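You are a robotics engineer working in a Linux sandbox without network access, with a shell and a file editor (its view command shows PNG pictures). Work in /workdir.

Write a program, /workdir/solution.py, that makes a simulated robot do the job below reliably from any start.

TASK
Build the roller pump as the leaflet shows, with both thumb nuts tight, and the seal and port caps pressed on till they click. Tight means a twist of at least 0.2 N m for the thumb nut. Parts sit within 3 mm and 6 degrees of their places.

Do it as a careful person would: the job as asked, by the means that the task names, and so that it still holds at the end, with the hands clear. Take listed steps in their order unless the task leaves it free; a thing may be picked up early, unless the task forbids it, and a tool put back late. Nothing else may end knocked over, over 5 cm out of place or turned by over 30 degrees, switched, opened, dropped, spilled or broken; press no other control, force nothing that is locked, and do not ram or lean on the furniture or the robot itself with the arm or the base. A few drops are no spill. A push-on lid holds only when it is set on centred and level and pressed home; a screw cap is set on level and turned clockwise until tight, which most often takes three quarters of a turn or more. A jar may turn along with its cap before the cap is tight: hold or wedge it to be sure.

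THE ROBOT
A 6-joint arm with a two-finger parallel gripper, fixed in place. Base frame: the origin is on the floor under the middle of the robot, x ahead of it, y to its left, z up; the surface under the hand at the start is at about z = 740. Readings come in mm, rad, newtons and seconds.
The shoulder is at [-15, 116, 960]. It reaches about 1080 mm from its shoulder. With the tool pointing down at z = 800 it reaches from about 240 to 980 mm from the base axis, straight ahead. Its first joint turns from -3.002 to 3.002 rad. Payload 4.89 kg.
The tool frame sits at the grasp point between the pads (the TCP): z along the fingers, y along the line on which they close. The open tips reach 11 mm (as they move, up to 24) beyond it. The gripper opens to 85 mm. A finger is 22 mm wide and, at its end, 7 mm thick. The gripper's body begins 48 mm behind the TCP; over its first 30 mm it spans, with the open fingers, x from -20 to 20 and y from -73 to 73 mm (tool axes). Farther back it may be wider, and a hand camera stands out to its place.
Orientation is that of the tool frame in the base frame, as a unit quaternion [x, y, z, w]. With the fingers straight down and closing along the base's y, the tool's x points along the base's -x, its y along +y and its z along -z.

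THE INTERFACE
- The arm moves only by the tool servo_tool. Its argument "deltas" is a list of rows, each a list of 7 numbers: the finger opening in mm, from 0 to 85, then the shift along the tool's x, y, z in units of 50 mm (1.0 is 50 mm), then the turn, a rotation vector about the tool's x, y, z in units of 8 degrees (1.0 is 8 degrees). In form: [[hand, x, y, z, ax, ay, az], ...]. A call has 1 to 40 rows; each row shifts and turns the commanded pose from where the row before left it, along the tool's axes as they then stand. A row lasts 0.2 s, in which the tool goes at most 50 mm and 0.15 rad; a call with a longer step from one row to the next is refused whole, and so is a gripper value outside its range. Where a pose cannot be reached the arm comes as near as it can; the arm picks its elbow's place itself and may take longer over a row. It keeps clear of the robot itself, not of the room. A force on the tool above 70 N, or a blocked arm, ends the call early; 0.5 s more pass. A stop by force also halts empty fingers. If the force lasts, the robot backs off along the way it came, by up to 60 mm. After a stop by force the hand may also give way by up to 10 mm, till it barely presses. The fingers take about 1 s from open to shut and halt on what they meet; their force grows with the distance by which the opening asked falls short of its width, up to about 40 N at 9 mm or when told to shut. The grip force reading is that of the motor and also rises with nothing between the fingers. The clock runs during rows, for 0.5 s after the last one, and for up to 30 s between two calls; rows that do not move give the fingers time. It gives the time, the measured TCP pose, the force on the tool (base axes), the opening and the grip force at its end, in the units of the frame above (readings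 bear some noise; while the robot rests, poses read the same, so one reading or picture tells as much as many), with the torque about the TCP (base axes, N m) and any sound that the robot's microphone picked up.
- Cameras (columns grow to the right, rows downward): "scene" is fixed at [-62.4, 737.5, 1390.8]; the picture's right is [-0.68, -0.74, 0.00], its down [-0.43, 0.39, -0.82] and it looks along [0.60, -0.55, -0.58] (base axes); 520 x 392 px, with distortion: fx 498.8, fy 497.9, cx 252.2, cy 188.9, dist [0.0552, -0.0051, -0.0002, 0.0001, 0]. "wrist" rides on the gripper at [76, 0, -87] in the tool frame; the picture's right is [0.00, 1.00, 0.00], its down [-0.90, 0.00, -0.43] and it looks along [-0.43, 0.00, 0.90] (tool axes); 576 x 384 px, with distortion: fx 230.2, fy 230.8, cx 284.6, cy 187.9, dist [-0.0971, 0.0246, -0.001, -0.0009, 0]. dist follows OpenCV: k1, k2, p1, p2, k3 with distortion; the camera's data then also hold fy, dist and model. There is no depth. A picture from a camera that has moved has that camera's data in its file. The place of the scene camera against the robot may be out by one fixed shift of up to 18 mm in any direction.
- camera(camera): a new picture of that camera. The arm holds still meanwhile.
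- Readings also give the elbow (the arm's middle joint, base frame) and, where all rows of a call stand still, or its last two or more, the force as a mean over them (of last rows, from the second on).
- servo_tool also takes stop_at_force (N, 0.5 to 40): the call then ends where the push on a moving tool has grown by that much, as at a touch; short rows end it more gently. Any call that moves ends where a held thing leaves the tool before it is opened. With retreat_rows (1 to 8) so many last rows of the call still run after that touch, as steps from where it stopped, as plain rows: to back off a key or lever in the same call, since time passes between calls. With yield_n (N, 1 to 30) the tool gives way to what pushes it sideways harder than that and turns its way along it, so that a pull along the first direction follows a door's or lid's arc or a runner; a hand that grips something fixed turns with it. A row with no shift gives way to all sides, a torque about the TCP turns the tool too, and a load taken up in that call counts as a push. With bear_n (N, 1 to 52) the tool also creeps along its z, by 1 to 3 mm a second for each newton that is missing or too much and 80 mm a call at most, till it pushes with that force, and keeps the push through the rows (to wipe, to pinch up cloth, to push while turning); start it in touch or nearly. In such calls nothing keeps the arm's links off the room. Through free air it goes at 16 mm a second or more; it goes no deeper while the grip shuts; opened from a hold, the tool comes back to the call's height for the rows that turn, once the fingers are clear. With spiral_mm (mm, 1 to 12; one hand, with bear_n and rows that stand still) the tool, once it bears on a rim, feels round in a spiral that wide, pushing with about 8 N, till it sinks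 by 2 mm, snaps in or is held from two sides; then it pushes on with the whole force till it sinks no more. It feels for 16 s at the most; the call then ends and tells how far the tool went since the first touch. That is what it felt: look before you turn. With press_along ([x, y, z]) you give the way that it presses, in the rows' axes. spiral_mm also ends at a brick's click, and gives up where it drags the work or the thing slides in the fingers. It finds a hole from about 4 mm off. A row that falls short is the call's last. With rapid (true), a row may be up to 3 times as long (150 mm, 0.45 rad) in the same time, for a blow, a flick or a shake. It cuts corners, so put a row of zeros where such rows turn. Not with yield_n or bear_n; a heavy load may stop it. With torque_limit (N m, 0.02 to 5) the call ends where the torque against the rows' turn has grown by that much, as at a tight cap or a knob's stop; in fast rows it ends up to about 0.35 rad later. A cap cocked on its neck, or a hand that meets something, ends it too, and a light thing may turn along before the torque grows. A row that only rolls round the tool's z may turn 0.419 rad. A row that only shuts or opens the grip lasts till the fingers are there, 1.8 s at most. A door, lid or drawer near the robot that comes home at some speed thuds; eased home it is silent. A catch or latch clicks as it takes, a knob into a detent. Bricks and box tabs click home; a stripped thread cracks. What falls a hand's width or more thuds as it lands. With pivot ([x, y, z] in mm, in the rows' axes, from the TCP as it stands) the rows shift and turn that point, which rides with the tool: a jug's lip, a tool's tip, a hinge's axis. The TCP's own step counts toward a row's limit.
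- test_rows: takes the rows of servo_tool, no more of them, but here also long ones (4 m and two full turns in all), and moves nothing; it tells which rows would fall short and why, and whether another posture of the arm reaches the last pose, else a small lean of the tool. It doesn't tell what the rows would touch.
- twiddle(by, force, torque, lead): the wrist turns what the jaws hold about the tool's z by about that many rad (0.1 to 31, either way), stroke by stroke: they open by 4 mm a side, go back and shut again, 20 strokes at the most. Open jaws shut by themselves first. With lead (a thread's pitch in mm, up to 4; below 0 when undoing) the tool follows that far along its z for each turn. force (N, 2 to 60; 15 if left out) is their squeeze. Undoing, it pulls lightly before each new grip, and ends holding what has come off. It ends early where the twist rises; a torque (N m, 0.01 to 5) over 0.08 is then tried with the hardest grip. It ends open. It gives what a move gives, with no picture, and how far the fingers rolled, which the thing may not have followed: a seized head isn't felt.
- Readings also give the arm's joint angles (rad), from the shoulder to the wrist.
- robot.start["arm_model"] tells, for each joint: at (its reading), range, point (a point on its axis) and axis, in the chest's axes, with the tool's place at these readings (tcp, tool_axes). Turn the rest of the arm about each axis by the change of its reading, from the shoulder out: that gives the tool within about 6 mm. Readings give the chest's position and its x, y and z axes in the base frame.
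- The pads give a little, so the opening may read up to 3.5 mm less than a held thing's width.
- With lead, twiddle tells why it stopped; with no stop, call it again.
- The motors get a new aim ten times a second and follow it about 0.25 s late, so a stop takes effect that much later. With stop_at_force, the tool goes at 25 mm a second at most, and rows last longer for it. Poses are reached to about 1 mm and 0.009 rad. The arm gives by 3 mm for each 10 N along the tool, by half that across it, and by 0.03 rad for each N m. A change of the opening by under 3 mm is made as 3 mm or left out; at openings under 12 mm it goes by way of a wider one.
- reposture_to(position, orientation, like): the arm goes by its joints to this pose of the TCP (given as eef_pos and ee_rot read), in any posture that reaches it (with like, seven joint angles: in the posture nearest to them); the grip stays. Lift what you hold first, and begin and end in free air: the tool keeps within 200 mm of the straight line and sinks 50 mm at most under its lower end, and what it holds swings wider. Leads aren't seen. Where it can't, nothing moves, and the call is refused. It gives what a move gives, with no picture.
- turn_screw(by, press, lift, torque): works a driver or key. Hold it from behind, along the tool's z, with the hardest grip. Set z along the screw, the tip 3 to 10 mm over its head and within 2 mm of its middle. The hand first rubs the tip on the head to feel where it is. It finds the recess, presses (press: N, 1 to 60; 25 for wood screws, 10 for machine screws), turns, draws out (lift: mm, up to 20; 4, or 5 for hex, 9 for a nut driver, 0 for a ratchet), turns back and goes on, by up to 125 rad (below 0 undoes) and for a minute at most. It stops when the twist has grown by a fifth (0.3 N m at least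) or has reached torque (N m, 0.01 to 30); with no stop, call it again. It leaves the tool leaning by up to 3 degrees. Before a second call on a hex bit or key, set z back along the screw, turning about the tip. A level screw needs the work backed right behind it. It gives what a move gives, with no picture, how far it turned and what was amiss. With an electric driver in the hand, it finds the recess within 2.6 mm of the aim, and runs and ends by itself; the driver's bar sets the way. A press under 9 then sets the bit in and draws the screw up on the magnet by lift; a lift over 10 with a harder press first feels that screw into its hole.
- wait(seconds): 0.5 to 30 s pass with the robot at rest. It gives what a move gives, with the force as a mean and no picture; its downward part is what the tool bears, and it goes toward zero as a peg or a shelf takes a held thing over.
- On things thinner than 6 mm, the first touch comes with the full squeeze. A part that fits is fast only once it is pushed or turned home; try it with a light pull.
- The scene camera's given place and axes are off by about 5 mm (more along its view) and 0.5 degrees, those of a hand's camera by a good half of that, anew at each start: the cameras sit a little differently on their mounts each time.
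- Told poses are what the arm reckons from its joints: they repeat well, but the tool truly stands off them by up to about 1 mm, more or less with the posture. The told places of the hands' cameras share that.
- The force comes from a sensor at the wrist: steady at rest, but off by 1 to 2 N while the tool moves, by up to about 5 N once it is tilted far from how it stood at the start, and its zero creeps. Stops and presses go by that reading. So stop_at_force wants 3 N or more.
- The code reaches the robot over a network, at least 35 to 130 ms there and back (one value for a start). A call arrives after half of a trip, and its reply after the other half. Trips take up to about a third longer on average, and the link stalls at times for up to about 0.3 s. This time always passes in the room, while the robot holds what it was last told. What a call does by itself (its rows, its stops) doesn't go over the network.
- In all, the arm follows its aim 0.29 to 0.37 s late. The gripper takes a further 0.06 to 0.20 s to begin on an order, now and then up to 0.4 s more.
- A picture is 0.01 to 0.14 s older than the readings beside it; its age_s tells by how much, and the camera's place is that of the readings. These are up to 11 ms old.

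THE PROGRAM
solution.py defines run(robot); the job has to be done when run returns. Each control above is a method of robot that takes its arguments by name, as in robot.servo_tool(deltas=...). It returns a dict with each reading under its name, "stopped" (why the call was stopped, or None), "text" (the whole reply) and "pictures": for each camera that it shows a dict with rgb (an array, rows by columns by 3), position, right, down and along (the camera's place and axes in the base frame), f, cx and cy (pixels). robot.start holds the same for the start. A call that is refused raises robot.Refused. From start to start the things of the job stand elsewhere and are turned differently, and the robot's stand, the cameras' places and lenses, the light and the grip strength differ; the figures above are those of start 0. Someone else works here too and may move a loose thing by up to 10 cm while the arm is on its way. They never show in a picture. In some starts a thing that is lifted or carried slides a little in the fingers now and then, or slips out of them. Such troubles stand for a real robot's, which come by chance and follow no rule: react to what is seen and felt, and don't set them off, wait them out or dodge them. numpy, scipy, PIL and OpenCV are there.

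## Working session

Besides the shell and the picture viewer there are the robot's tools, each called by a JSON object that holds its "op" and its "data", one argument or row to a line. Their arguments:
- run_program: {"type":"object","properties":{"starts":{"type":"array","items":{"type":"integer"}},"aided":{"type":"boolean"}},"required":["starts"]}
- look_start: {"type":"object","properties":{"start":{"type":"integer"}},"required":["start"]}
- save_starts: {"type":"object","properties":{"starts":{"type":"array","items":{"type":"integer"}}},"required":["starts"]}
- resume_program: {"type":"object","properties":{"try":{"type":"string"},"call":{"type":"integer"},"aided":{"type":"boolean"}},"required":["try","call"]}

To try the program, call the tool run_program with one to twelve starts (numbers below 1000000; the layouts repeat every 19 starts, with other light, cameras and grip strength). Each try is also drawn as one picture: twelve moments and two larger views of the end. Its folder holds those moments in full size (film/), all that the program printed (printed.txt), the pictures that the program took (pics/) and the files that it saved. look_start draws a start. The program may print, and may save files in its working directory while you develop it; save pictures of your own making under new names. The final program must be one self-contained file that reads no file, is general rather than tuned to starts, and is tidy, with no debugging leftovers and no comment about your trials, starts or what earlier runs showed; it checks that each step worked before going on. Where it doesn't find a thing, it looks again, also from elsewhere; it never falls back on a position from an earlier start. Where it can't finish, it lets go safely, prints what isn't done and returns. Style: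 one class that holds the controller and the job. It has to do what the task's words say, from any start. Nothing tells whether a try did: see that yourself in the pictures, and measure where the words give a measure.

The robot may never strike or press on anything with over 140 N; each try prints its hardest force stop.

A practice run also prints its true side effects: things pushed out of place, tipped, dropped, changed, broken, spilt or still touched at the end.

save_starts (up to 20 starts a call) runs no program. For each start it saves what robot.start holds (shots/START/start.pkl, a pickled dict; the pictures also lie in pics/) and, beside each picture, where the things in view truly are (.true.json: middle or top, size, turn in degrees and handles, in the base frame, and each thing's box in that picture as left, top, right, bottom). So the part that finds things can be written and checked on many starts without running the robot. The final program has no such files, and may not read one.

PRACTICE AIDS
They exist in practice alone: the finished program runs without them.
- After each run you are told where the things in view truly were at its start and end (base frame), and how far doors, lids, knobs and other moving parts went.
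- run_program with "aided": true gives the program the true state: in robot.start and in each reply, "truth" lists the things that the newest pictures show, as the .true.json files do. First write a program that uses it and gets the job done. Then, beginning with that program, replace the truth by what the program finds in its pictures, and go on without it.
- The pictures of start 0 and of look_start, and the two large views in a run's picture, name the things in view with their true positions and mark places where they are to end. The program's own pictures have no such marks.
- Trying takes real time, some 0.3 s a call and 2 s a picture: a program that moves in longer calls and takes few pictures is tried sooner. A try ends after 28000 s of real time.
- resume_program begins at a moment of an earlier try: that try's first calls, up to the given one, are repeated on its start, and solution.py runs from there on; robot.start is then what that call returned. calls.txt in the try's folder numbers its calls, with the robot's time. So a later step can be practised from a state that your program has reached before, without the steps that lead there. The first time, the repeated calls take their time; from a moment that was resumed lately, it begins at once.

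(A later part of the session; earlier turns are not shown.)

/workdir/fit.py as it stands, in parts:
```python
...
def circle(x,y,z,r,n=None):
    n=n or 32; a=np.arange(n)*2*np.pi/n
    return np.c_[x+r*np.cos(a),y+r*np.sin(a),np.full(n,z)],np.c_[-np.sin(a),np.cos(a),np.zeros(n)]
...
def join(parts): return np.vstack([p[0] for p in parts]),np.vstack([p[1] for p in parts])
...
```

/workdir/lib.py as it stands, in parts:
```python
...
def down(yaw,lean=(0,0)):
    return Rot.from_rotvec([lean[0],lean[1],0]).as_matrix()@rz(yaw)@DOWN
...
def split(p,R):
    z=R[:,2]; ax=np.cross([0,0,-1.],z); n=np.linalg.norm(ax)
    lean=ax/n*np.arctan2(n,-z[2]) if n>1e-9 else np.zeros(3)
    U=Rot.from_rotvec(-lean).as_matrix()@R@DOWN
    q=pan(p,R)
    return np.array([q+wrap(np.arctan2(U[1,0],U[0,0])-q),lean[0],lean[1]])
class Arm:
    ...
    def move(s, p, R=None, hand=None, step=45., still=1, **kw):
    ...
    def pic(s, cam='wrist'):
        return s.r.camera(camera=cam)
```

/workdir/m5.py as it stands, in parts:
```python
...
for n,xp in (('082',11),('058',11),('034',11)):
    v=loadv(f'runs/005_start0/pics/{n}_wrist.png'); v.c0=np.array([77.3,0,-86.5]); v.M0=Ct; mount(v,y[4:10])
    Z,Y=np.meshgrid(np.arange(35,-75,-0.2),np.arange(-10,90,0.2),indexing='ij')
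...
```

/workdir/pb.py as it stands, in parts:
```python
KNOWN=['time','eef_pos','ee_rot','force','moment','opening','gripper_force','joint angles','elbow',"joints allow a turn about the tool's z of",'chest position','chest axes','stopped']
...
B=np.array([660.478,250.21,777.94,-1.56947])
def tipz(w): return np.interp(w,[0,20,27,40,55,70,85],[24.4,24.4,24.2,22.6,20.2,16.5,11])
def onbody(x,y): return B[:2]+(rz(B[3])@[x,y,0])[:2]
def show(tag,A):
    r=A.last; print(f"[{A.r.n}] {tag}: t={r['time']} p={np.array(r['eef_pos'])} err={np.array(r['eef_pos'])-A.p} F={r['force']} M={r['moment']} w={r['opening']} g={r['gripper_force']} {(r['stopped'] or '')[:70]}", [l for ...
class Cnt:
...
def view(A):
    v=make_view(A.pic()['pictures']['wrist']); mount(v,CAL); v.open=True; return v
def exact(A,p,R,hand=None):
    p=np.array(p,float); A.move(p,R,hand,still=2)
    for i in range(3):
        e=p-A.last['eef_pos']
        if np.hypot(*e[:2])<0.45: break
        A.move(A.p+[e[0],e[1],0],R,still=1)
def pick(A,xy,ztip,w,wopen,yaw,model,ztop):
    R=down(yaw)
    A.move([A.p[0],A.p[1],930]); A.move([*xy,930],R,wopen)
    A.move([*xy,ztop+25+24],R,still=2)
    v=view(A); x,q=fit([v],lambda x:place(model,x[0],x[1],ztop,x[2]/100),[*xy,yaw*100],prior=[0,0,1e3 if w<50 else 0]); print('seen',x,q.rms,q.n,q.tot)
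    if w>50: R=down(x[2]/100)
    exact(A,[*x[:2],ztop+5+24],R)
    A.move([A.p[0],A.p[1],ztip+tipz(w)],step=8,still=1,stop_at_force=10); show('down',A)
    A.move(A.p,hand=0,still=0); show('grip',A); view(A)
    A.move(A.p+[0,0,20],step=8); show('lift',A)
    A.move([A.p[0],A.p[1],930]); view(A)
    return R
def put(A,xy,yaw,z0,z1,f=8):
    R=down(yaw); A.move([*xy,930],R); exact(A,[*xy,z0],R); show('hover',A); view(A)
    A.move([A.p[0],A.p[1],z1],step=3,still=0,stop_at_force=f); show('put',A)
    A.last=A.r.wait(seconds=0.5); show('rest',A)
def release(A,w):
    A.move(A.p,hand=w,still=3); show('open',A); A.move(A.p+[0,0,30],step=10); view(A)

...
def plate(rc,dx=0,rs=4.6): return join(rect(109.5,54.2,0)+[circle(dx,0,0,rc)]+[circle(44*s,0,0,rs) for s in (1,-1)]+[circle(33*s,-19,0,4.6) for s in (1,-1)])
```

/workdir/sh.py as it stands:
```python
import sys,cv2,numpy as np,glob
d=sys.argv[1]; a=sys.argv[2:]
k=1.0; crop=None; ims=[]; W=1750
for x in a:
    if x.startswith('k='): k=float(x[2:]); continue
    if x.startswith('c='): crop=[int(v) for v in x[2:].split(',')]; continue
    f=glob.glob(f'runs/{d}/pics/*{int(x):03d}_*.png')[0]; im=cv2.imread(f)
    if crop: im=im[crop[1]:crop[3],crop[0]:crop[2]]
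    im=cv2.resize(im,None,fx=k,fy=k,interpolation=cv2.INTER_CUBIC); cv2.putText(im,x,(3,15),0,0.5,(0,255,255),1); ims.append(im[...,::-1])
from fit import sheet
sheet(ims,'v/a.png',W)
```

{"op": "resume_program", "data": {
  "try": "010_start0",
  "call": 19
}}

```text
start 0: the program ran to its end; ended at 76 s after 26 calls; force stops 0; side effects: none; picture: runs/012_start0/film.png
truly, at the start (base frame, mm): bronze bushing middle [574.0, 346.0, 747.0], turned -155.0 degrees; pump dowel middle [549.0, 618.0, 773.0], turned -94.0 degrees; pump dowel middle [538.0, 442.0, 773.0], turned -94.0 degrees; pump rotor middle [494.0, 323.0, 782.0], turned 94.0 degrees; pump roller middle [440.0, 491.0, 752.0], turned -131.0 degrees; pump roller middle [419.0, 260.0, 752.0], turned -16.0 degrees; pump roller middle [622.0, 442.0, 752.0], turned 127.0 degrees; pump roller middle [537.0, 249.0, 752.0], turned 115.0 degrees; brass wear plate middle [507.0, 37.0, 756.0], turned -87.0 degrees; cam ring middle [617.0, 16.0, 752.0], turned -99.0 degrees; pump cover middle [726.0, 13.0, 748.0], turned 47.0 degrees; thick washer middle [512.0, -55.0, 756.0], turned -87.0 degrees; thick washer middle [515.0, -105.0, 756.0], turned -87.0 degrees; thumb nut middle [431.0, -62.0, 747.0], turned 146.0 degrees; port cap middle [752.0, 188.0, 749.0], turned 123.0 degrees; thumb nut middle [612.0, -103.0, 747.0], turned 100.0 degrees
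truly, at the end (base frame, mm): bronze bushing middle [574.0, 346.0, 747.0], turned -155.0 degrees; pump dowel middle [641.0, 217.0, 789.0], turned -126.0 degrees; pump dowel middle [642.0, 284.0, 796.0], turned -69.0 degrees; pump rotor middle [494.0, 323.0, 782.0], turned 94.0 degrees; pump roller middle [440.0, 491.0, 752.0], turned -131.0 degrees; pump roller middle [419.0, 260.0, 752.0], turned -16.0 degrees; pump roller middle [700.0, 292.0, 760.0], turned 7.0 degrees; pump roller middle [622.0, 442.0, 752.0], turned 127.0 degrees; pump roller middle [537.0, 249.0, 752.0], turned 115.0 degrees; brass wear plate middle [507.0, 37.0, 756.0], turned -87.0 degrees; cam ring middle [617.0, 16.0, 752.0], turned -99.0 degrees; pump cover middle [726.0, 13.0, 748.0], turned 47.0 degrees; thick washer middle [512.0, -55.0, 756.0], turned -87.0 degrees; thick washer middle [515.0, -105.0, 756.0], turned -87.0 degrees; thumb nut middle [431.0, -62.0, 747.0], turned 146.0 degrees; port cap middle [752.0, 188.0, 749.0], turned 123.0 degrees
[20] bear 15: t=24.1 p=[642.4 283.3 834.7] err=[ 0.8  0.4 -3.7] F=[0.4, 0.0, 15.4] M=[-0.11, 0.09, 0.01] w=8.0 g=40.1  ['mean force: [0.52, 0.15, 12.85]']
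top 822.3000000000001
[21] bear 25: t=26.8 p=[643.3 283.6 832.9] err=[ 0.9  0.3 -1.8] F=[0.9, 1.8, 24.3] M=[-0.02, 0.13, 0.01] w=8.0 g=40.0  ['mean force: [0.34, 1.3, 22.79]']
top 820.5
[22] bear 35: t=29.5 p=[643.4 284.3 816.7] err=[  0.1   0.7 -16.2] F=[-1.5, 0.8, 29.6] M=[-0.06, 0.11, 0.01] w=8.0 g=39.7  ['mean force: [-0.14, 1.45, 26.19]']
top 804.3000000000001
[23] bear 45: t=32.2 p=[643.2 284.1 803. ] err=[ -0.2  -0.2 -13.7] F=[-0.6, 2.5, 45.9] M=[-0.24, 0.29, 0.0] w=8.0 g=39.9  ['mean force: [-1.08, 0.95, 36.8]']
top 790.6
[24] bear 45: t=35.0 p=[643.3 284.1 803. ] err=[0.1 0.  0. ] F=[-1.0, -1.8, 46.3] M=[-0.19, 0.25, 0.01] w=8.0 g=40.3  ['mean force: [0.87, 0.37, 45.06]']
top 790.6
[25] open: t=37.5 p=[643.3 284.1 803. ] err=[0. 0. 0.] F=[0.1, 0.8, 0.3] M=[-0.1, 0.01, 0.01] w=16.4 g=0.0  ['mean force: [0.13, 0.75, 0.25]']
seen [550.05 618.42   0.  ] 0.46206621465690284 29 32
[33] down: t=47.6 p=[549.9 618.4 811.6] err=[-0.15 -0.02  1.2 ] F=[0.3, 0.4, 0.7] M=[-0.05, 0.05, 0.0] w=23.6 g=0.0  []
[34] grip: t=49.2 p=[549.8 618.4 811.6] err=[-0.25 -0.02  1.2 ] F=[0.3, 0.4, 0.9] M=[-0.04, 0.03, 0.01] w=8.0 g=39.7  ['mean force: [0.19, 0.3, 0.74]']
[36] lift: t=50.8 p=[549.8 618.1 831.4] err=[-0.25 -0.32  1.  ] F=[0.3, 1.0, -0.6] M=[-0.15, 0.04, -0.01] w=8.0 g=39.7  []
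[40] hover: t=56.8 p=[643.9 218.2 843.3] err=[-0.12  0.02 -0.1 ] F=[0.7, 0.0, -0.3] M=[-0.02, 0.1, 0.0] w=8.0 g=39.9  ['mean force: [0.89, 0.24, -0.45]']
[41] bear 45: t=69.4 p=[642.9 215.9 802.7] err=[ -1.12  -2.28 -40.7 ] F=[-1.8, -1.3, 3.3] M=[-0.16, 0.0, 0.0] w=8.0 g=40.1 stopped in row 10: it sank and bears again, or is held from two sides; ['mean force: [-0.82, -0.56, 11.58]', 'the tool went since the first touch: [-1.2, -2.0, -38.7]']
top 790.3000000000001
[42] bear 45: t=72.1 p=[643.  215.9 802.7] err=[0.1 0.  0. ] F=[-1.4, -0.1, 46.6] M=[-0.13, -0.08, -0.01] w=8.0 g=40.1  ['mean force: [-2.91, 0.05, 37.24]']
top 790.3000000000001
[43] open: t=74.7 p=[642.9 215.9 802.8] err=[-0.1  0.   0.1] F=[0.1, 0.9, 0.4] M=[-0.13, 0.04, 0.0] w=16.4 g=0.0  ['mean force: [0.06, 0.7, 0.77]']
```

```bash
cd /workdir && cat >> pb.py <<'EOF'
def push(A,xy,zend,fmax,step=2.5,n=20):
    q=A.last['joint angles'][0]; rad=np.array([np.cos(q),np.sin(q)]); base=np.array(xy,float); corr=np.zeros(2)
    for i in range(n):
        p=np.array(A.last['eef_pos']); z=A.p[2]-step
        corr+=0.7*(base-p[:2])*(np.linalg.norm(base-p[:2])>0.3)
        rows=A.rows([*(base+corr),z],A.R,step=1.5)+[[A.hand,0,0,0,0,0,0]]*0
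        A.last=A.r.servo_tool(deltas=[[float(x) for x in r] for r in rows]); r=A.last
        print('  z',r['eef_pos'][2],'cmd',round(z,1),'dxy',np.array(r['eef_pos'][:2])-base,'corr',corr,'F',r['force'],r['stopped'], [l for l in r['text'].split('\n') if 'click' in l or 'sound' in l])
        if r['force'][2]>fmax or r['eef_pos'][2]<zend: break
EOF
cat > p2.py <<'EOF'
def run(robot):
    A=Arm(Cnt(robot)); A.r.n=19; A.hand=0
    push(A,onbody(-33,-19),824,27)
    A.move(A.p+[0,0,A.last['eef_pos'][2]-A.p[2]],step=3); show('unload',A)
    release(A,16)
    R=A.R; xy=onbody(-33,-19); A.move(A.p,hand=0,still=0); exact(A,[*xy,848],R)
    A.move(A.p+[0,0,-20],step=3,still=0,stop_at_force=4); show('touch',A); print('top',A.last['eef_pos'][2]-24.4)
    push(A,xy,830,45)
EOF
cat lib.py fit.py pb.py p2.py > solution.py
```

```text
(no output)
```

{"op": "resume_program", "data": {
  "try": "010_start0",
  "call": 19
}}

```text
start 0: the program ran to its end; ended at 54 s after 28 calls; force stops 0; side effects: rp dowel1 is still touched; picture: runs/013_start0/film.png
truly, at the start (base frame, mm): bronze bushing middle [574.0, 346.0, 747.0], turned -155.0 degrees; pump dowel middle [549.0, 618.0, 773.0], turned -94.0 degrees; pump dowel middle [538.0, 442.0, 773.0], turned -94.0 degrees; pump rotor middle [494.0, 323.0, 782.0], turned 94.0 degrees; pump roller middle [440.0, 491.0, 752.0], turned -131.0 degrees; pump roller middle [419.0, 260.0, 752.0], turned -16.0 degrees; pump roller middle [622.0, 442.0, 752.0], turned 127.0 degrees; pump roller middle [537.0, 249.0, 752.0], turned 115.0 degrees; brass wear plate middle [507.0, 37.0, 756.0], turned -87.0 degrees; cam ring middle [617.0, 16.0, 752.0], turned -99.0 degrees; pump cover middle [726.0, 13.0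, 748.0], turned 47.0 degrees; thick washer middle [512.0, -55.0, 756.0], turned -87.0 degrees; thick washer middle [515.0, -105.0, 756.0], turned -87.0 degrees; thumb nut middle [431.0, -62.0, 747.0], turned 146.0 degrees; port cap middle [752.0, 188.0, 749.0], turned 123.0 degrees; thumb nut middle [612.0, -103.0, 747.0], turned 100.0 degrees
truly, at the end (base frame, mm): bronze bushing middle [574.0, 346.0, 747.0], turned -155.0 degrees; pump dowel middle [549.0, 618.0, 773.0], turned -94.0 degrees; pump dowel middle [642.0, 283.0, 791.0], turned -67.0 degrees; pump rotor middle [494.0, 323.0, 782.0], turned 94.0 degrees; pump roller middle [440.0, 491.0, 752.0], turned -131.0 degrees; pump roller middle [419.0, 260.0, 752.0], turned -16.0 degrees; pump roller middle [700.0, 292.0, 760.0], turned 7.0 degrees; pump roller middle [622.0, 442.0, 752.0], turned 127.0 degrees; pump roller middle [537.0, 249.0, 752.0], turned 115.0 degrees; brass wear plate middle [507.0, 37.0, 756.0], turned -87.0 degrees; cam ring middle [617.0, 16.0, 752.0], turned -99.0 degrees; pump cover middle [726.0, 13.0, 748.0], turned 47.0 degrees; thick washer middle [512.0, -55.0, 756.0], turned -87.0 degrees; thick washer middle [515.0, -105.0, 756.0], turned -87.0 degrees; thumb nut middle [431.0, -62.0, 747.0], turned 146.0 degrees; port cap middle [752.0, 188.0, 749.0], turned 123.0 degrees
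  z 838.3 cmd 835.9 dxy [0.37 0.42] corr [-0.12  0.2 ] F [-0.9, -2.3, 6.5] None []
  z 838.2 cmd 833.4 dxy [0.67 0.32] corr [-0.37 -0.09] F [-1.0, -0.4, 10.9] None []
  z 835.9 cmd 830.9 dxy [-0.03  0.02] corr [-0.84 -0.31] F [1.0, -0.3, 12.8] None []
  z 834.9 cmd 828.4 dxy [0.27 0.12] corr [-0.84 -0.31] F [0.5, -0.3, 15.8] None []
  z 834.9 cmd 825.9 dxy [0.27 0.22] corr [-0.84 -0.31] F [-0.8, -0.6, 20.2] None []
  z 834.2 cmd 823.4 dxy [1.27 0.72] corr [-1.02 -0.46] F [0.7, 0.4, 23.3] None []
  z 832.5 cmd 820.9 dxy [0.77 0.02] corr [-1.91 -0.96] F [1.3, 2.0, 24.8] None []
  z 829.1 cmd 818.4 dxy [ 0.17 -0.18] corr [-2.45 -0.97] F [1.2, 0.8, 25.1] None []
  z 827.3 cmd 815.9 dxy [-0.03  0.12] corr [-2.45 -0.97] F [1.1, 0.4, 25.5] None []
  z 825.2 cmd 813.4 dxy [0.27 0.12] corr [-2.45 -0.97] F [-0.3, 1.4, 25.4] None []
  z 822.9 cmd 810.9 dxy [ 0.27 -0.28] corr [-2.45 -0.97] F [-0.7, 1.1, 24.8] None []
[31] unload: t=35.4 p=[641.5 283.  822.8] err=[ 2.51  0.79 -0.1 ] F=[6.8, 1.3, -1.8] M=[-0.06, -0.28, 0.01] w=8.0 g=39.4  []
[32] open: t=37.5 p=[641.5 283.  822.8] err=[ 2.51  0.79 -0.1 ] F=[-0.2, 0.7, 0.3] M=[-0.1, -0.03, 0.0] w=16.8 g=0.1  ['mean force: [-0.14, 0.59, 0.16]']
[37] touch: t=43.0 p=[641.7 283.2 843. ] err=[0. 0. 0.] F=[0.6, -0.4, 0.6] M=[0.05, 0.05, 0.01] w=0.0 g=30.2 stopped in row 4: the force on the tool changed by as much as was aske []
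top 818.6
  z 842.9 cmd 840.5 dxy [ 0.37 -0.08] corr [0. 0.] F [-1.2, -0.7, 6.5] None []
  z 842.9 cmd 838.0 dxy [0.37 0.02] corr [-0.26  0.06] F [-0.3, -1.9, 11.2] None []
  z 842.8 cmd 835.5 dxy [0.27 0.02] corr [-0.51  0.05] F [0.5, -0.9, 16.8] None []
  z 842.8 cmd 833.0 dxy [0.27 0.12] corr [-0.51  0.05] F [-0.8, -0.8, 21.4] None []
  z 842.8 cmd 830.5 dxy [0.37 0.12] corr [-0.51  0.05] F [-1.3, -1.3, 25.6] None []
  z 842.5 cmd 828.0 dxy [0.57 0.32] corr [-0.77 -0.03] F [-3.5, -1.5, 32.4] None []
  z 842.2 cmd 825.5 dxy [0.47 0.32] corr [-1.16 -0.25] F [-2.8, -0.9, 36.2] None []
  z 841.8 cmd 823.0 dxy [0.47 0.12] corr [-1.49 -0.47] F [-3.7, -1.1, 40.0] None []
  z 841.3 cmd 820.5 dxy [0.27 0.32] corr [-1.82 -0.55] F [-3.8, -2.1, 43.8] None []
  z 840.8 cmd 818.0 dxy [ 0.27 -0.08] corr [-2.   -0.77] F [-6.3, -1.8, 48.5] None []
```

```bash
cd /workdir && cat > p2.py <<'EOF'
def run(robot):
    A=Arm(Cnt(robot)); A.r.n=42; A.hand=0
    print(A.p)
    for i in range(2):
        A.last=A.r.wait(seconds=2); show('wait',A)
    xy=onbody(-33,-19)
    def wig(f,amp,n):
        a=np.arange(n+1)*np.pi/2; pts=np.c_[np.cos(a),np.sin(a)]*amp; pts[0]=0; pts[-1]=0; d=np.diff(pts,axis=0)/50
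        A.last=A.r.servo_tool(deltas=[[0,float(x),float(y),0,0,0,0] for x,y in d],bear_n=f); show(f'wig {f} {amp}',A); print('top',A.last['eef_pos'][2]-24.4)
    wig(25,0,10); wig(25,1,17); wig(35,0,10); wig(35,1,17); wig(45,0,10); wig(45,1,17); wig(52,0,20); wig(52,1,17)
EOF
cat lib.py fit.py pb.py p2.py > solution.py
```

```text
(no output)
```

{"op": "resume_program", "data": {
  "try": "013_start0",
  "call": 42
}}

```text
start 0: the program ran to its end; ended at 83 s after 10 calls; force stops 0; side effects: rp dowel1 is still touched; picture: runs/014_start0/film.png
truly, at the start (base frame, mm): bronze bushing middle [574.0, 346.0, 747.0], turned -155.0 degrees; pump dowel middle [549.0, 618.0, 773.0], turned -94.0 degrees; pump dowel middle [538.0, 442.0, 773.0], turned -94.0 degrees; pump rotor middle [494.0, 323.0, 782.0], turned 94.0 degrees; pump roller middle [440.0, 491.0, 752.0], turned -131.0 degrees; pump roller middle [419.0, 260.0, 752.0], turned -16.0 degrees; pump roller middle [622.0, 442.0, 752.0], turned 127.0 degrees; pump roller middle [537.0, 249.0, 752.0], turned 115.0 degrees; brass wear plate middle [507.0, 37.0, 756.0], turned -87.0 degrees; cam ring middle [617.0, 16.0, 752.0], turned -99.0 degrees; pump cover middle [726.0, 13.0, 748.0], turned 47.0 degrees; thick washer middle [512.0, -55.0, 756.0], turned -87.0 degrees; thick washer middle [515.0, -105.0, 756.0], turned -87.0 degrees; thumb nut middle [431.0, -62.0, 747.0], turned 146.0 degrees; port cap middle [752.0, 188.0, 749.0], turned 123.0 degrees; thumb nut middle [612.0, -103.0, 747.0], turned 100.0 degrees
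truly, at the end (base frame, mm): bronze bushing middle [574.0, 346.0, 747.0], turned -155.0 degrees; pump dowel middle [549.0, 618.0, 773.0], turned -94.0 degrees; pump dowel middle [641.0, 283.0, 789.0], turned -67.0 degrees; pump rotor middle [494.0, 323.0, 782.0], turned 94.0 degrees; pump roller middle [440.0, 491.0, 752.0], turned -131.0 degrees; pump roller middle [419.0, 260.0, 752.0], turned -16.0 degrees; pump roller middle [622.0, 442.0, 752.0], turned 127.0 degrees; pump roller middle [537.0, 249.0, 752.0], turned 115.0 degrees; brass wear plate middle [507.0, 37.0, 756.0], turned -87.0 degrees; cam ring middle [617.0, 16.0, 752.0], turned -99.0 degrees; pump cover middle [726.0, 13.0, 748.0], turned 47.0 degrees; thick washer middle [512.0, -55.0, 756.0], turned -87.0 degrees; thick washer middle [515.0, -105.0, 756.0], turned -87.0 degrees; thumb nut middle [431.0, -62.0, 747.0], turned 146.0 degrees; port cap middle [752.0, 188.0, 749.0], turned 123.0 degrees; thumb nut middle [612.0, -103.0, 747.0], turned 100.0 degrees
[641.8 283.5 842.8]
[43] wait: t=51.1 p=[641.9 283.6 842.7] err=[ 0.1  0.1 -0.1] F=[-1.2, -1.0, 25.7] M=[-0.02, 0.05, 0.01] w=0.0 g=29.9  ['mean force: [-1.24, -1.04, 25.7]']
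[44] wait: t=53.7 p=[642.  283.7 842.6] err=[ 0.2  0.2 -0.2] F=[-1.6, -1.3, 26.0] M=[0.04, 0.05, 0.02] w=0.0 g=30.1  ['mean force: [-1.32, -1.05, 25.69]']
[45] wig 25 0: t=56.4 p=[642.  283.8 842.6] err=[ 0.2  0.3 -0.2] F=[-1.6, -1.3, 23.7] M=[0.0, 0.03, 0.01] w=0.0 g=29.3  ['mean force: [-1.61, -1.28, 25.16]']
top 818.2
[46] wig 25 1: t=60.5 p=[641.9 283.7 842.4] err=[ 0.1  0.2 -0.4] F=[-0.9, -0.9, 23.7] M=[0.0, 0.06, 0.0] w=0.0 g=29.8  []
top 818.0
[47] wig 35 0: t=63.2 p=[642.1 283.5 842.4] err=[ 0.3  0.  -0.4] F=[-4.0, -2.0, 34.7] M=[-0.04, 0.12, 0.01] w=0.0 g=29.8  ['mean force: [-3.62, -1.95, 33.87]']
top 818.0
[48] wig 35 1: t=67.4 p=[642.  283.3 841.5] err=[ 0.2 -0.2 -1.3] F=[-4.9, -1.7, 34.8] M=[-0.02, 0.02, 0.01] w=0.0 g=29.8  []
top 817.1
[49] wig 45 0: t=70.1 p=[641.7 283.4 840.9] err=[-0.1 -0.1 -1.9] F=[-7.8, -3.2, 45.7] M=[0.01, 0.08, 0.01] w=0.0 g=29.6  ['mean force: [-6.93, -2.82, 43.71]']
top 816.5
[50] wig 45 1: t=74.2 p=[641.5 283.3 839.2] err=[-0.3 -0.2 -3.6] F=[-9.2, -4.8, 43.8] M=[0.0, 0.12, 0.0] w=0.0 g=30.2  []
top 814.8000000000001
[51] wig 52 0: t=78.9 p=[641.5 283.3 838. ] err=[-0.3 -0.2 -4.8] F=[-11.4, -5.7, 53.2] M=[-0.04, 0.15, 0.0] w=0.0 g=29.8  ['mean force: [-11.05, -5.62, 51.43]']
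top 813.6
[52] wig 52 1: t=83.1 p=[641.5 283.3 838. ] err=[-0.3 -0.2 -4.8] F=[-11.4, -5.7, 53.5] M=[-0.02, 0.17, 0.0] w=0.0 g=30.2  []
top 813.6
```

```bash
cd /workdir
python3 - <<'EOF'
s=open('/workdir/pb.py').read()
s=s[:s.index('def push(')]
s+='''
def snd(r): return [l for l in r['text'].split('\\n') if l.split(":")[0] not in KNOWN+['mean force'] and not l.startswith('stopped in')]
def push(A,zend,fmax,step=3,n=30,hold=None):
    base=A.p[:2].copy(); corr=np.zeros(2); log=[]
    for i in range(n):
        p=np.array(A.last['eef_pos']); F=np.array(A.last['force'])
        if i: corr+=0.7*(hold-p[:2])*(np.linalg.norm(hold-p[:2])>0.3) if hold is not None else 0.1*F[:2]
        rows=A.rows([*(base+corr),A.p[2]-step],A.R,step=1.5)
        A.last=r=A.r.servo_tool(deltas=[[float(x) for x in r] for r in rows])
        log.append(f"{r['eef_pos'][2]-24.4:.1f}:{r['force'][2]:.0f}({np.hypot(*r['force'][:2]):.0f}){snd(r) or ''}{r['stopped'] or ''}")
        if r['force'][2]>fmax or r['eef_pos'][2]-24.4<zend or r['stopped']: break
    print(f'[{A.r.n}] push',' '.join(log))
    A.move([*base,A.last['eef_pos'][2]+0.5],step=6)
def press(A,xy,yaw,ztop,zend,fmax,w=0):
    R=down(yaw); A.move([A.p[0],A.p[1],max(A.p[2],ztop+34)]); A.move([*xy,A.p[2]],R,w,still=3); exact(A,[*xy,ztop+24.4+3],R)
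    A.move(A.p+[0,0,-20],step=3,still=0,stop_at_force=5)
    push(A,zend,fmax); A.move(A.p+[0,0,40],step=10); view(A)
def show(tag,A):
    r=A.last
    if tag in ('down','lift','rest','open','hover'): return
    print(f"[{A.r.n}] {tag}: t={r['time']} tip={r['eef_pos'][2]-tipz(r['opening']):.1f} err={np.array(r['eef_pos'])-A.p} F={r['force']} M={r['moment']} w={r['opening']} {(r['stopped'] or '')[:90]}",snd(r) or '')
def where(A,name,xy):
    A.move([A.p[0],A.p[1],930]); A.move([*xy,930],down(0)); T=[t for t in A.pic()['truth'] if t['name']==name]
    if not T: print('no truth',name); return xy,0
    t=min(T,key=lambda t:np.hypot(*(np.array(t['centre'][:2])-xy))); print(name,t['centre'],t['yaw']); return t['centre'][:2],np.radians(t['yaw'])
'''
s=s.replace("def pick(A,xy,ztip,w,wopen,yaw,model,ztop):","def pick(A,xy,ztip,w,wopen,yaw,model,ztop,dx=0,myaw=None):")
s=s.replace("[*xy,yaw*100],prior=[0,0,1e3 if w<50 else 0]); print('seen',x,q.rms,q.n,q.tot)","[*xy,(yaw if myaw is None else myaw)*100],prior=[0,0,1e3 if w<50 else 0])")
s=s.replace("exact(A,[*x[:2],ztop+5+24],R)","exact(A,np.array([*x[:2],ztop+5+24])-dx*R[:,0],R)")
open('/workdir/pb.py','w').write(s)
EOF
cat > p2.py <<'EOF'
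def run(robot):
    A=Arm(Cnt(robot)); A.hand=30
    for xy,sx in (((538,442),-1),((549,618),1)):
        pick(A,xy,798-16,8,24,0,circle(0,0,0,3.3),798)
        yaw=np.arctan2(*(onbody(44*sx,0)-onbody(33*sx,-19))[::-1]); h=onbody(33*sx,-19)
        put(A,h,yaw,778+34+24.4+5,778+34+24.4-15); push(A,800,18,hold=h)
        A.move(A.p,hand=16,still=3); press(A,h,yaw,823,814.2,60)
    pick(A,(574,346),754-7,20,36,0,join([circle(0,0,0,9.6),circle(0,0,0,6.3)]),754)
    put(A,onbody(0,0),B[3],778+7+24.4+5,778+24.4-1); push(A,779.5,15,hold=onbody(0,0))
    A.move(A.p,hand=30,still=3); press(A,onbody(0,0),B[3],790,778.2,55)
    for name,xy,top,t,m,z in (('brass wear plate',(507,37),758,4,plate(6.93),778),('cam ring',(617,16),764,24,plate(22.67,2),782)):
        zt=top-t-0.5 if t<10 else top-14; xy,yaw=where(A,name,xy)
        R=pick(A,xy,zt,55,72,yaw,m,top); off=zt-(top-t)+20.2
        put(A,onbody(0,0),B[3],836+off+4,z+off-3)
        release(A,66)
    xy,yaw=where(A,'pump rotor',(494,323))
    pick(A,xy,824-20,12,28,yaw-np.radians(144),circle(0,0,0,5.2),824)
    put(A,onbody(0.3,0),B[3],806+64+24.4-10,766+64+24.4-3)
    release(A,24)
    for i,(xy,top) in enumerate((((440,491),764),((419,260),764),((622,442),764),((537,249),764),((700,292),772))):
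        xy,_=where(A,'pump roller',xy)
        pick(A,xy,top-10,12,26,0 if i!=2 else 0,circle(0,0,0,5.3),top,dx=5)
        a=B[3]+np.radians((0,72,144,216,288)[i]); c=onbody(0,0)+19.5*np.array([np.cos(a),np.sin(a)])
        put(A,c,a,806+14+24.4+4,807+24.4); release(A,18)
    xy,yaw=where(A,'pump cover',(726,13))
    pick(A,xy,743,55,72,yaw,plate(7.56),752); off=3+20.2
    put(A,onbody(0,0),B[3],850+off+4,806+off-3); release(A,66)
EOF
cat lib.py fit.py pb.py p2.py > solution.py
```

```text
(no output)
```

{"op": "run_program", "data": {
  "starts": [0],
  "aided": true
}}

```text
start 0: the program ran to its end; ended at 439 s after 336 calls; force stops 0; side effects: none; picture: runs/015_start0/film.png
truly, at the start (base frame, mm): bronze bushing middle [574.0, 346.0, 747.0], turned -155.0 degrees; pump dowel middle [549.0, 618.0, 773.0], turned -94.0 degrees; pump dowel middle [538.0, 442.0, 773.0], turned -94.0 degrees; pump rotor middle [494.0, 323.0, 782.0], turned 94.0 degrees; pump roller middle [440.0, 491.0, 752.0], turned -131.0 degrees; pump roller middle [419.0, 260.0, 752.0], turned -16.0 degrees; pump roller middle [622.0, 442.0, 752.0], turned 127.0 degrees; pump roller middle [537.0, 249.0, 752.0], turned 115.0 degrees; brass wear plate middle [507.0, 37.0, 756.0], turned -87.0 degrees; cam ring middle [617.0, 16.0, 752.0], turned -99.0 degrees; pump cover middle [726.0, 13.0, 748.0], turned 47.0 degrees; thick washer middle [512.0, -55.0, 756.0], turned -87.0 degrees; thick washer middle [515.0, -105.0, 756.0], turned -87.0 degrees; thumb nut middle [431.0, -62.0, 747.0], turned 146.0 degrees; port cap middle [752.0, 188.0, 749.0], turned 123.0 degrees; thumb nut middle [612.0, -103.0, 747.0], turned 100.0 degrees
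truly, at the end (base frame, mm): pump dowel middle [641.0, 217.0, 789.0], turned -124.0 degrees; pump dowel middle [641.0, 283.0, 789.0], turned -65.0 degrees; pump rotor middle [660.0, 250.0, 808.0], turned 53.0 degrees; brass wear plate middle [660.0, 250.0, 780.0], turned -90.0 degrees; cam ring middle [660.0, 250.0, 794.0], turned -90.0 degrees; pump cover middle [660.0, 249.0, 814.0], turned -90.0 degrees; thick washer middle [512.0, -55.0, 756.0], turned -87.0 degrees; thick washer middle [515.0, -105.0, 756.0], turned -87.0 degrees; thumb nut middle [431.0, -62.0, 747.0], turned 146.0 degrees; port cap middle [752.0, 188.0, 749.0], turned 123.0 degrees; thumb nut middle [612.0, -103.0, 747.0], turned 100.0 degrees; port cap middle [794.0, -75.0, 749.0], turned -155.0 degrees; shaft seal middle [698.0, -189.0, 746.0], turned -55.0 degrees; leaflet middle [955.0, 309.0, 873.0], turned -88.0 degrees; parts board middle [546.0, 530.0, 750.0], turned -94.0 degrees; plate rest middle [509.0, -13.0, 747.0], turned -87.0 degrees
 the commanded pos 
[108] push 783.7:7(2) 781.1:9(2) 780.4:14(3) 779.3:16(1)
[120] push 786.3:7(1) 786.2:14(3) 784.9:18(3) 782.0:17(4) 779.3:16(1) 778.0:22(4)
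brass wear plate [507.0, 37.0, 756.0] -87.0
[133] grip: t=171.1 tip=753.0 err=[ 0.56 -0.08 -0.5 ] F=[0.1, 0.2, 0.8] M=[-0.02, -0.03, 0.02] w=55.2  
[141] put: t=183.4 tip=778.3 err=[0. 0. 0.] F=[0.3, -0.6, 0.8] M=[0.09, 0.02, 0.01] w=55.2 stopped in row 22: the force on the tool changed by as much as was asked; the commanded po 
cam ring [617.0, 16.0, 752.0] -99.0
[157] grip: t=206.9 tip=749.9 err=[-1.39  0.66 -0.1 ] F=[0.6, 0.3, 1.5] M=[-0.26, 0.3, -0.03] w=55.2  
[165] put: t=218.9 tip=792.1 err=[0. 0. 0.] F=[-1.0, 0.4, 3.8] M=[-0.16, 0.01, 0.02] w=55.2  
pump rotor [494.0, 323.0, 782.0] 94.0
[179] grip: t=238.3 tip=804.4 err=[-0.12  0.4   0.4 ] F=[-0.7, -0.8, 0.4] M=[0.05, -0.02, 0.01] w=11.6  
[187] put: t=247.8 tip=830.7 err=[0. 0. 0.] F=[-0.7, -1.4, 5.8] M=[0.08, 0.1, 0.03] w=11.6  
pump roller [440.0, 491.0, 752.0] -131.0
[204] grip: t=269.2 tip=753.6 err=[ 0.89  0.8  -0.4 ] F=[0.5, 0.5, 1.1] M=[-0.09, 0.08, 0.01] w=12.0  
[212] put: t=279.2 tip=807.2 err=[-0.3   0.19  0.2 ] F=[0.5, 0.1, -0.1] M=[-0.02, 0.08, 0.0] w=12.0  
pump roller [419.0, 260.0, 752.0] -16.0
[227] grip: t=298.0 tip=755.0 err=[-0.52  1.31  1.  ] F=[0.4, -0.3, 0.8] M=[0.03, 0.06, 0.01] w=12.0  
[236] put: t=307.9 tip=807.4 err=[ 0.04 -0.42  0.4 ] F=[1.2, -1.0, 0.2] M=[0.14, 0.18, 0.01] w=12.0  
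pump roller [622.0, 442.0, 752.0] 127.0
[253] grip: t=327.5 tip=760.2 err=[0.  0.3 0.4] F=[0.3, 0.5, 2.3] M=[-0.06, 0.09, 0.03] w=12.0  
[261] put: t=336.5 tip=807.3 err=[ 0.18 -0.6   0.3 ] F=[0.7, -0.4, 2.3] M=[-0.06, 0.2, 0.02] w=12.0  
pump roller [537.0, 249.0, 752.0] 115.0
[275] grip: t=353.4 tip=753.3 err=[-0.07  0.19 -0.7 ] F=[1.3, -0.3, 1.1] M=[0.05, 0.18, 0.02] w=12.0  
[283] put: t=364.2 tip=806.7 err=[ 0.1  -0.27 -0.3 ] F=[1.3, -0.6, 0.1] M=[0.06, 0.18, 0.01] w=12.0  
pump roller [700.0, 292.0, 760.0] 7.0
[298] grip: t=383.7 tip=762.4 err=[ 0.3  -0.25  0.4 ] F=[1.0, 0.1, 1.0] M=[-0.02, 0.12, 0.03] w=12.0  
[306] put: t=395.1 tip=820.0 err=[0. 0. 0.] F=[0.1, -0.2, 0.6] M=[0.0, 0.12, 0.01] w=12.0 stopped in row 5: the force on the tool changed by as much as was asked; the commanded pos 
pump cover [726.0, 13.0, 748.0] 47.0
[323] grip: t=419.6 tip=742.7 err=[ 0.73  0.01 -0.3 ] F=[1.0, 0.5, 0.6] M=[-0.03, -0.04, 0.01] w=55.2  
[332] put: t=434.3 tip=808.8 err=[ 0.74 -0.02  2.8 ] F=[1.6, 0.8, 3.7] M=[0.23, 0.13, -0.05] w=55.2
```

```bash
cd /workdir && head -12 runs/015_start0/printed.txt | cut -c1-260; ls runs/015_start0/pics | grep png | sed 's/_wrist.png//' | tr '\n' ' '
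```

```text
[7] grip: t=9.0 tip=782.1 err=[-0.52 -0.14  0.1 ] F=[-0.2, 1.0, 0.5] M=[-0.13, -0.04, 0.01] w=8.0  
[15] put: t=17.4 tip=809.8 err=[0. 0. 0.] F=[0.4, -0.2, 0.7] M=[0.03, 0.04, 0.02] w=8.0 stopped in row 6: the force on the tool changed by as much as was asked; the commanded pos 
[20] push 809.8:6(1) 809.5:13(3) 806.6:14(2) 806.2:19(3)
[41] push 822.5:7(2) 822.4:13(2) 822.3:19(1) 821.8:24(1) 821.3:30(1) 821.0:36(2) 820.2:40(3) 819.6:47(6) 819.0:50(6) 818.0:54(7) 816.9:58(6) 813.6:57(5)
[52] grip: t=65.5 tip=781.5 err=[ 0.44  0.06 -0.5 ] F=[0.2, 0.3, 0.1] M=[-0.05, 0.02, 0.0] w=8.0  
[60] put: t=75.0 tip=808.2 err=[0. 0. 0.] F=[0.8, 0.0, -2.6] M=[0.0, -0.16, 0.02] w=8.0 stopped in row 6: the force on the tool changed by as much as was asked; the commanded pos 
[66] push 808.2:4(1) 807.7:9(1) 805.9:11(1) 805.9:17(1) 803.4:21(2)
[80] push 819.9:7(2) 819.8:13(2) 819.6:19(1) 818.1:22(1) 815.6:24(1) 814.9:27(3) 813.7:32(4)
[92] grip: t=116.0 tip=746.9 err=[-1.18  0.34 -0.1 ] F=[-0.1, 0.0, -0.3] M=[-0.01, -0.01, 0.0] w=19.6  
[103] put: t=129.6 tip=783.7 err=[0. 0. 0.] F=[0.4, 0.2, 0.7] M=[-0.02, -0.02, -0.01] w=19.6 stopped in row 5: the force on the tool changed by as much as was asked; the commanded pos 
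[108] push 783.7:7(2) 781.1:9(2) 780.4:14(3) 779.3:16(1)
[120] push 786.3:7(1) 786.2:14(3) 784.9:18(3) 782.0:17(4) 779.3:16(1) 778.0:22(4)
000_scene.png 000 004 009 013 016 053 058 064 068 072 101 106 113 116 123 148 151 156 161 164 167 173 176 181 188 191 194 200 203 208 212 215 219 224 227 232 239 243 246 251 255 259 264 267 272 277 280 284 292 295 298 304 307 311 315 318 322 327 330 334 340 343 346 351 355 359 366 370 374 379 
```

```bash
cd /workdir && python3 sh.py 015_start0 k=1.5 c=140,70,430,320 013 116 203 212 215 239 243 267 343 351 355 374
```

```text
(no output)
```

View /workdir/v/a.png

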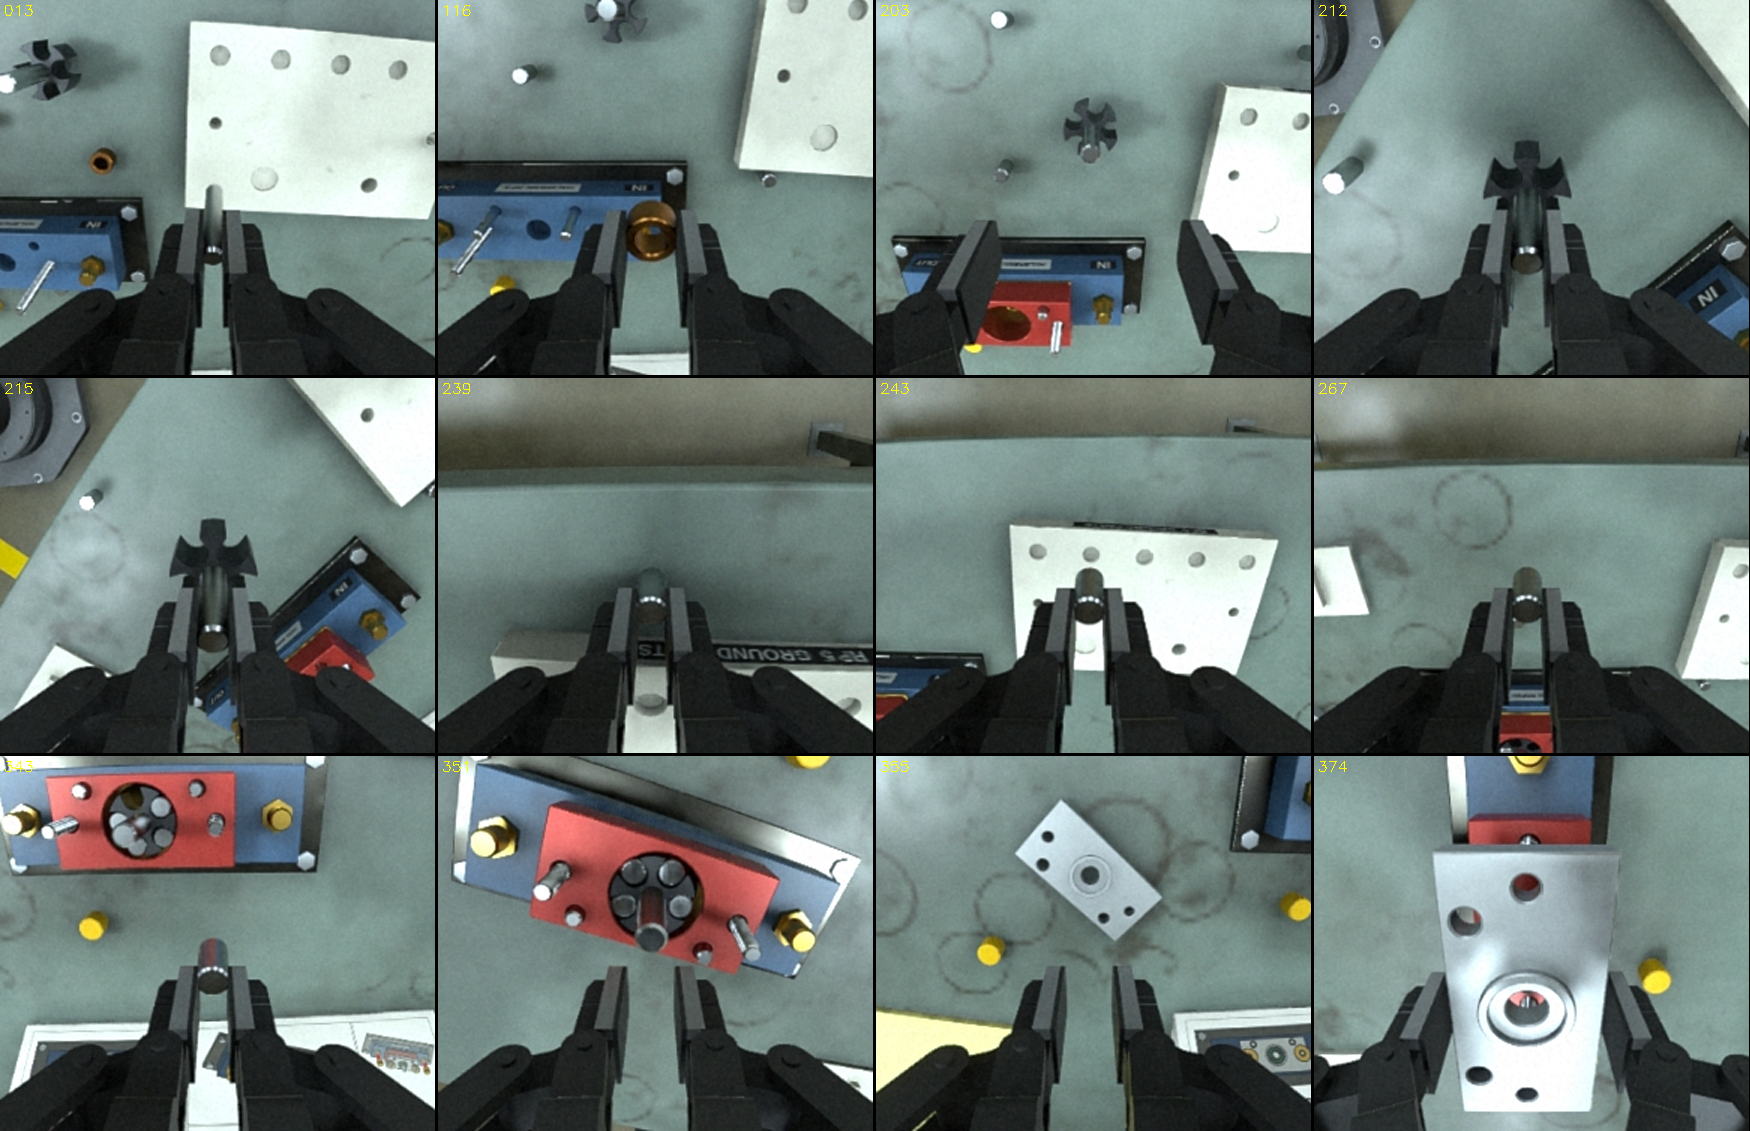

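```bash
cd /workdir && cat > p2.py <<'EOF'
def run(robot):
    A=Arm(Cnt(robot)); A.r.n=336; A.hand=66
    for xy,sx in (((512,-55),1),((515,-105),-1)):
        xy,yaw=where(A,'thick washer',xy)
        pick(A,xy,753.5,22,34,np.radians(3),join([circle(0,0,0,11),circle(0,0,0,4.4)]),758)
        put(A,onbody(44*sx,0),B[3]+np.pi/2,836+24.4+4,818+24.4-2); release(A,30)
    for xy,sx in (((431,-62),1),((612,-103),-1)):
        xy,yaw=where(A,'thumb nut',xy)
        pick(A,xy,746,27,42,0,join([circle(0,0,0,13.3),circle(0,0,0,4.3)]),755)
        put(A,onbody(44*sx,0),B[3]+np.pi/2,836+6+24.2+4,822+6+24.4,f=5)
        for i in range(6):
            A.last=r=A.r.twiddle(by=31,lead=1.25,torque=0.35); print(r['time'],r['eef_pos'],r['force'],r['moment'],r['opening'],r['joint angles'][-1],snd(r),r['stopped'])
            if r['stopped']: break
        A.p=np.array(r['eef_pos'],float); A.R=Rot.from_quat(r['ee_rot']).as_matrix(); A.hand=36
        A.move(A.p+[0,0,40],step=10); print([t for t in A.pic()['truth'] if t['name']=='thumb nut'])
EOF
cat lib.py fit.py pb.py p2.py > solution.py
```

```text
(no output)
```

{"op": "resume_program", "data": {
  "try": "015_start0",
  "call": 336,
  "aided": true
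}}

```text
start 0: the program ran to its end; ended at 916 s after 100 calls; force stops 0; side effects: none; picture: runs/016_start0/film.png
truly, at the start (base frame, mm): bronze bushing middle [574.0, 346.0, 747.0], turned -155.0 degrees; pump dowel middle [549.0, 618.0, 773.0], turned -94.0 degrees; pump dowel middle [538.0, 442.0, 773.0], turned -94.0 degrees; pump rotor middle [494.0, 323.0, 782.0], turned 94.0 degrees; pump roller middle [440.0, 491.0, 752.0], turned -131.0 degrees; pump roller middle [419.0, 260.0, 752.0], turned -16.0 degrees; pump roller middle [622.0, 442.0, 752.0], turned 127.0 degrees; pump roller middle [537.0, 249.0, 752.0], turned 115.0 degrees; brass wear plate middle [507.0, 37.0, 756.0], turned -87.0 degrees; cam ring middle [617.0, 16.0, 752.0], turned -99.0 degrees; pump cover middle [726.0, 13.0, 748.0], turned 47.0 degrees; thick washer middle [512.0, -55.0, 756.0], turned -87.0 degrees; thick washer middle [515.0, -105.0, 756.0], turned -87.0 degrees; thumb nut middle [431.0, -62.0, 747.0], turned 146.0 degrees; port cap middle [752.0, 188.0, 749.0], turned 123.0 degrees; thumb nut middle [612.0, -103.0, 747.0], turned 100.0 degrees
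truly, at the end (base frame, mm): pump dowel middle [641.0, 217.0, 789.0], turned -124.0 degrees; pump dowel middle [641.0, 283.0, 789.0], turned -65.0 degrees; pump rotor middle [660.0, 250.0, 808.0], turned 53.0 degrees; brass wear plate middle [660.0, 250.0, 780.0], turned -90.0 degrees; cam ring middle [660.0, 250.0, 794.0], turned -90.0 degrees; pump cover middle [660.0, 249.0, 814.0], turned -90.0 degrees; thick washer middle [660.0, 206.0, 820.0], turned -90.0 degrees; thick washer middle [660.0, 294.0, 820.0], turned -89.0 degrees; thumb nut middle [660.0, 206.0, 829.0], turned 139.0 degrees; port cap middle [752.0, 188.0, 749.0], turned 123.0 degrees; thumb nut middle [660.0, 294.0, 829.0], turned 88.0 degrees; port cap middle [794.0, -75.0, 749.0], turned -155.0 degrees; shaft seal middle [698.0, -189.0, 746.0], turned -55.0 degrees; leaflet middle [955.0, 309.0, 873.0], turned -88.0 degrees; parts board middle [546.0, 530.0, 750.0], turned -94.0 degrees; plate rest middle [509.0, -13.0, 747.0], turned -87.0 degrees
asher [512.0, -55.0, 756.0] -87.0
[347] grip: t=453.1 tip=754.4 err=[-0.98  0.38  0.86] F=[0.8, 0.2, 1.2] M=[-0.05, 0.1, 0.02] w=22.0  
[355] put: t=462.7 tip=818.5 err=[-0.24 -0.01  2.4 ] F=[-0.1, -0.4, 5.9] M=[0.05, 0.16, 0.03] w=22.0  
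thick washer [515.0, -105.0, 756.0] -87.0
[370] grip: t=480.7 tip=754.8 err=[-1.06  0.77  1.26] F=[1.4, -0.6, 0.7] M=[0.07, 0.18, 0.01] w=22.0  
[378] put: t=490.7 tip=819.1 err=[0. 0. 0.] F=[1.7, -2.1, 6.5] M=[-0.01, 0.23, 0.02] w=22.0  
thumb nut [431.0, -62.0, 747.0] 146.0
[395] grip: t=511.9 tip=744.7 err=[-1.73  0.35 -1.3 ] F=[1.1, -0.5, 0.8] M=[0.07, 0.2, 0.02] w=26.8  
[403] put: t=520.9 tip=834.3 err=[0. 0. 0.] F=[1.4, 0.1, 1.0] M=[-0.06, 0.21, 0.02] w=26.8 stopped in row 5: the force on the tool changed by as much as was asked; the commanded pos 
588.9 [660.7, 205.8, 856.0] [0.8, -0.5, 1.3] [0.05, 0.12, 0.03] 40.8 2.555 ['fingers rolled: 18.151', 'strokes: 7'] None
653.4 [660.2, 205.6, 851.9] [1.4, 0.1, 1.4] [-0.04, 0.19, 0.02] 40.8 2.557 ['fingers rolled: 15.708', 'strokes: 6'] None
709.1 [660.5, 205.8, 851.2] [1.5, -0.1, 1.1] [0.0, 0.24, 0.03] 40.8 -0.298 ['fingers rolled: 4.241', 'strokes: 6'] the twist at the wrist rose to the torque asked for
[{'name': 'thumb nut', 'centre': [660.0, 206.0, 829.0], 'size': [27.0, 27.0, 15.0], 'yaw': 139.0, 'tilt': 0, 'foot_top_z': [822.0, 837.0]}, {'name': 'thumb nut', 'centre': [612.0, -103.0, 747.0], 'size': [27.0, 27.0, 15.0], 'yaw': 100.0, 'tilt': 0, 'foot_top_z': [740.0, 755.0]}]
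thumb nut [612.0, -103.0, 747.0] 100.0
[422] grip: t=726.2 tip=746.4 err=[ 0.55 -0.07  0.4 ] F=[1.5, -0.2, 1.6] M=[0.01, 0.24, 0.03] w=26.8  
[430] put: t=735.5 tip=836.0 err=[0. 0. 0.] F=[1.3, 0.0, 1.6] M=[0.01, 0.24, 0.03] w=26.8 stopped in row 6: the force on the tool changed by as much as was asked; the commanded pos 
802.9 [660.5, 294.0, 857.3] [0.5, -1.1, 1.5] [0.15, 0.1, 0.04] 40.8 2.686 ['fingers rolled: 18.151', 'strokes: 7'] None
868.3 [660.7, 293.9, 855.0] [1.5, -0.1, 0.9] [0.0, 0.22, 0.04] 40.8 2.686 ['fingers rolled: 15.708', 'strokes: 6'] None
914.0 [660.9, 293.9, 854.7] [1.0, -0.9, 0.6] [0.12, 0.15, 0.02] 40.8 -0.391 ['fingers rolled: 3.944', 'strokes: 5'] the twist at the wrist rose to the torque asked for
[{'name': 'thumb nut', 'centre': [660.0, 206.0, 829.0], 'size': [27.0, 27.0, 15.0], 'yaw': 139.0, 'tilt': 0, 'foot_top_z': [822.0, 837.0]}, {'name': 'thumb nut', 'centre': [660.0, 294.0, 829.0], 'size': [27.0, 27.0, 15.0], 'yaw': 88.0, 'tilt': 0, 'foot_top_z': [822.0, 837.0]}]
```

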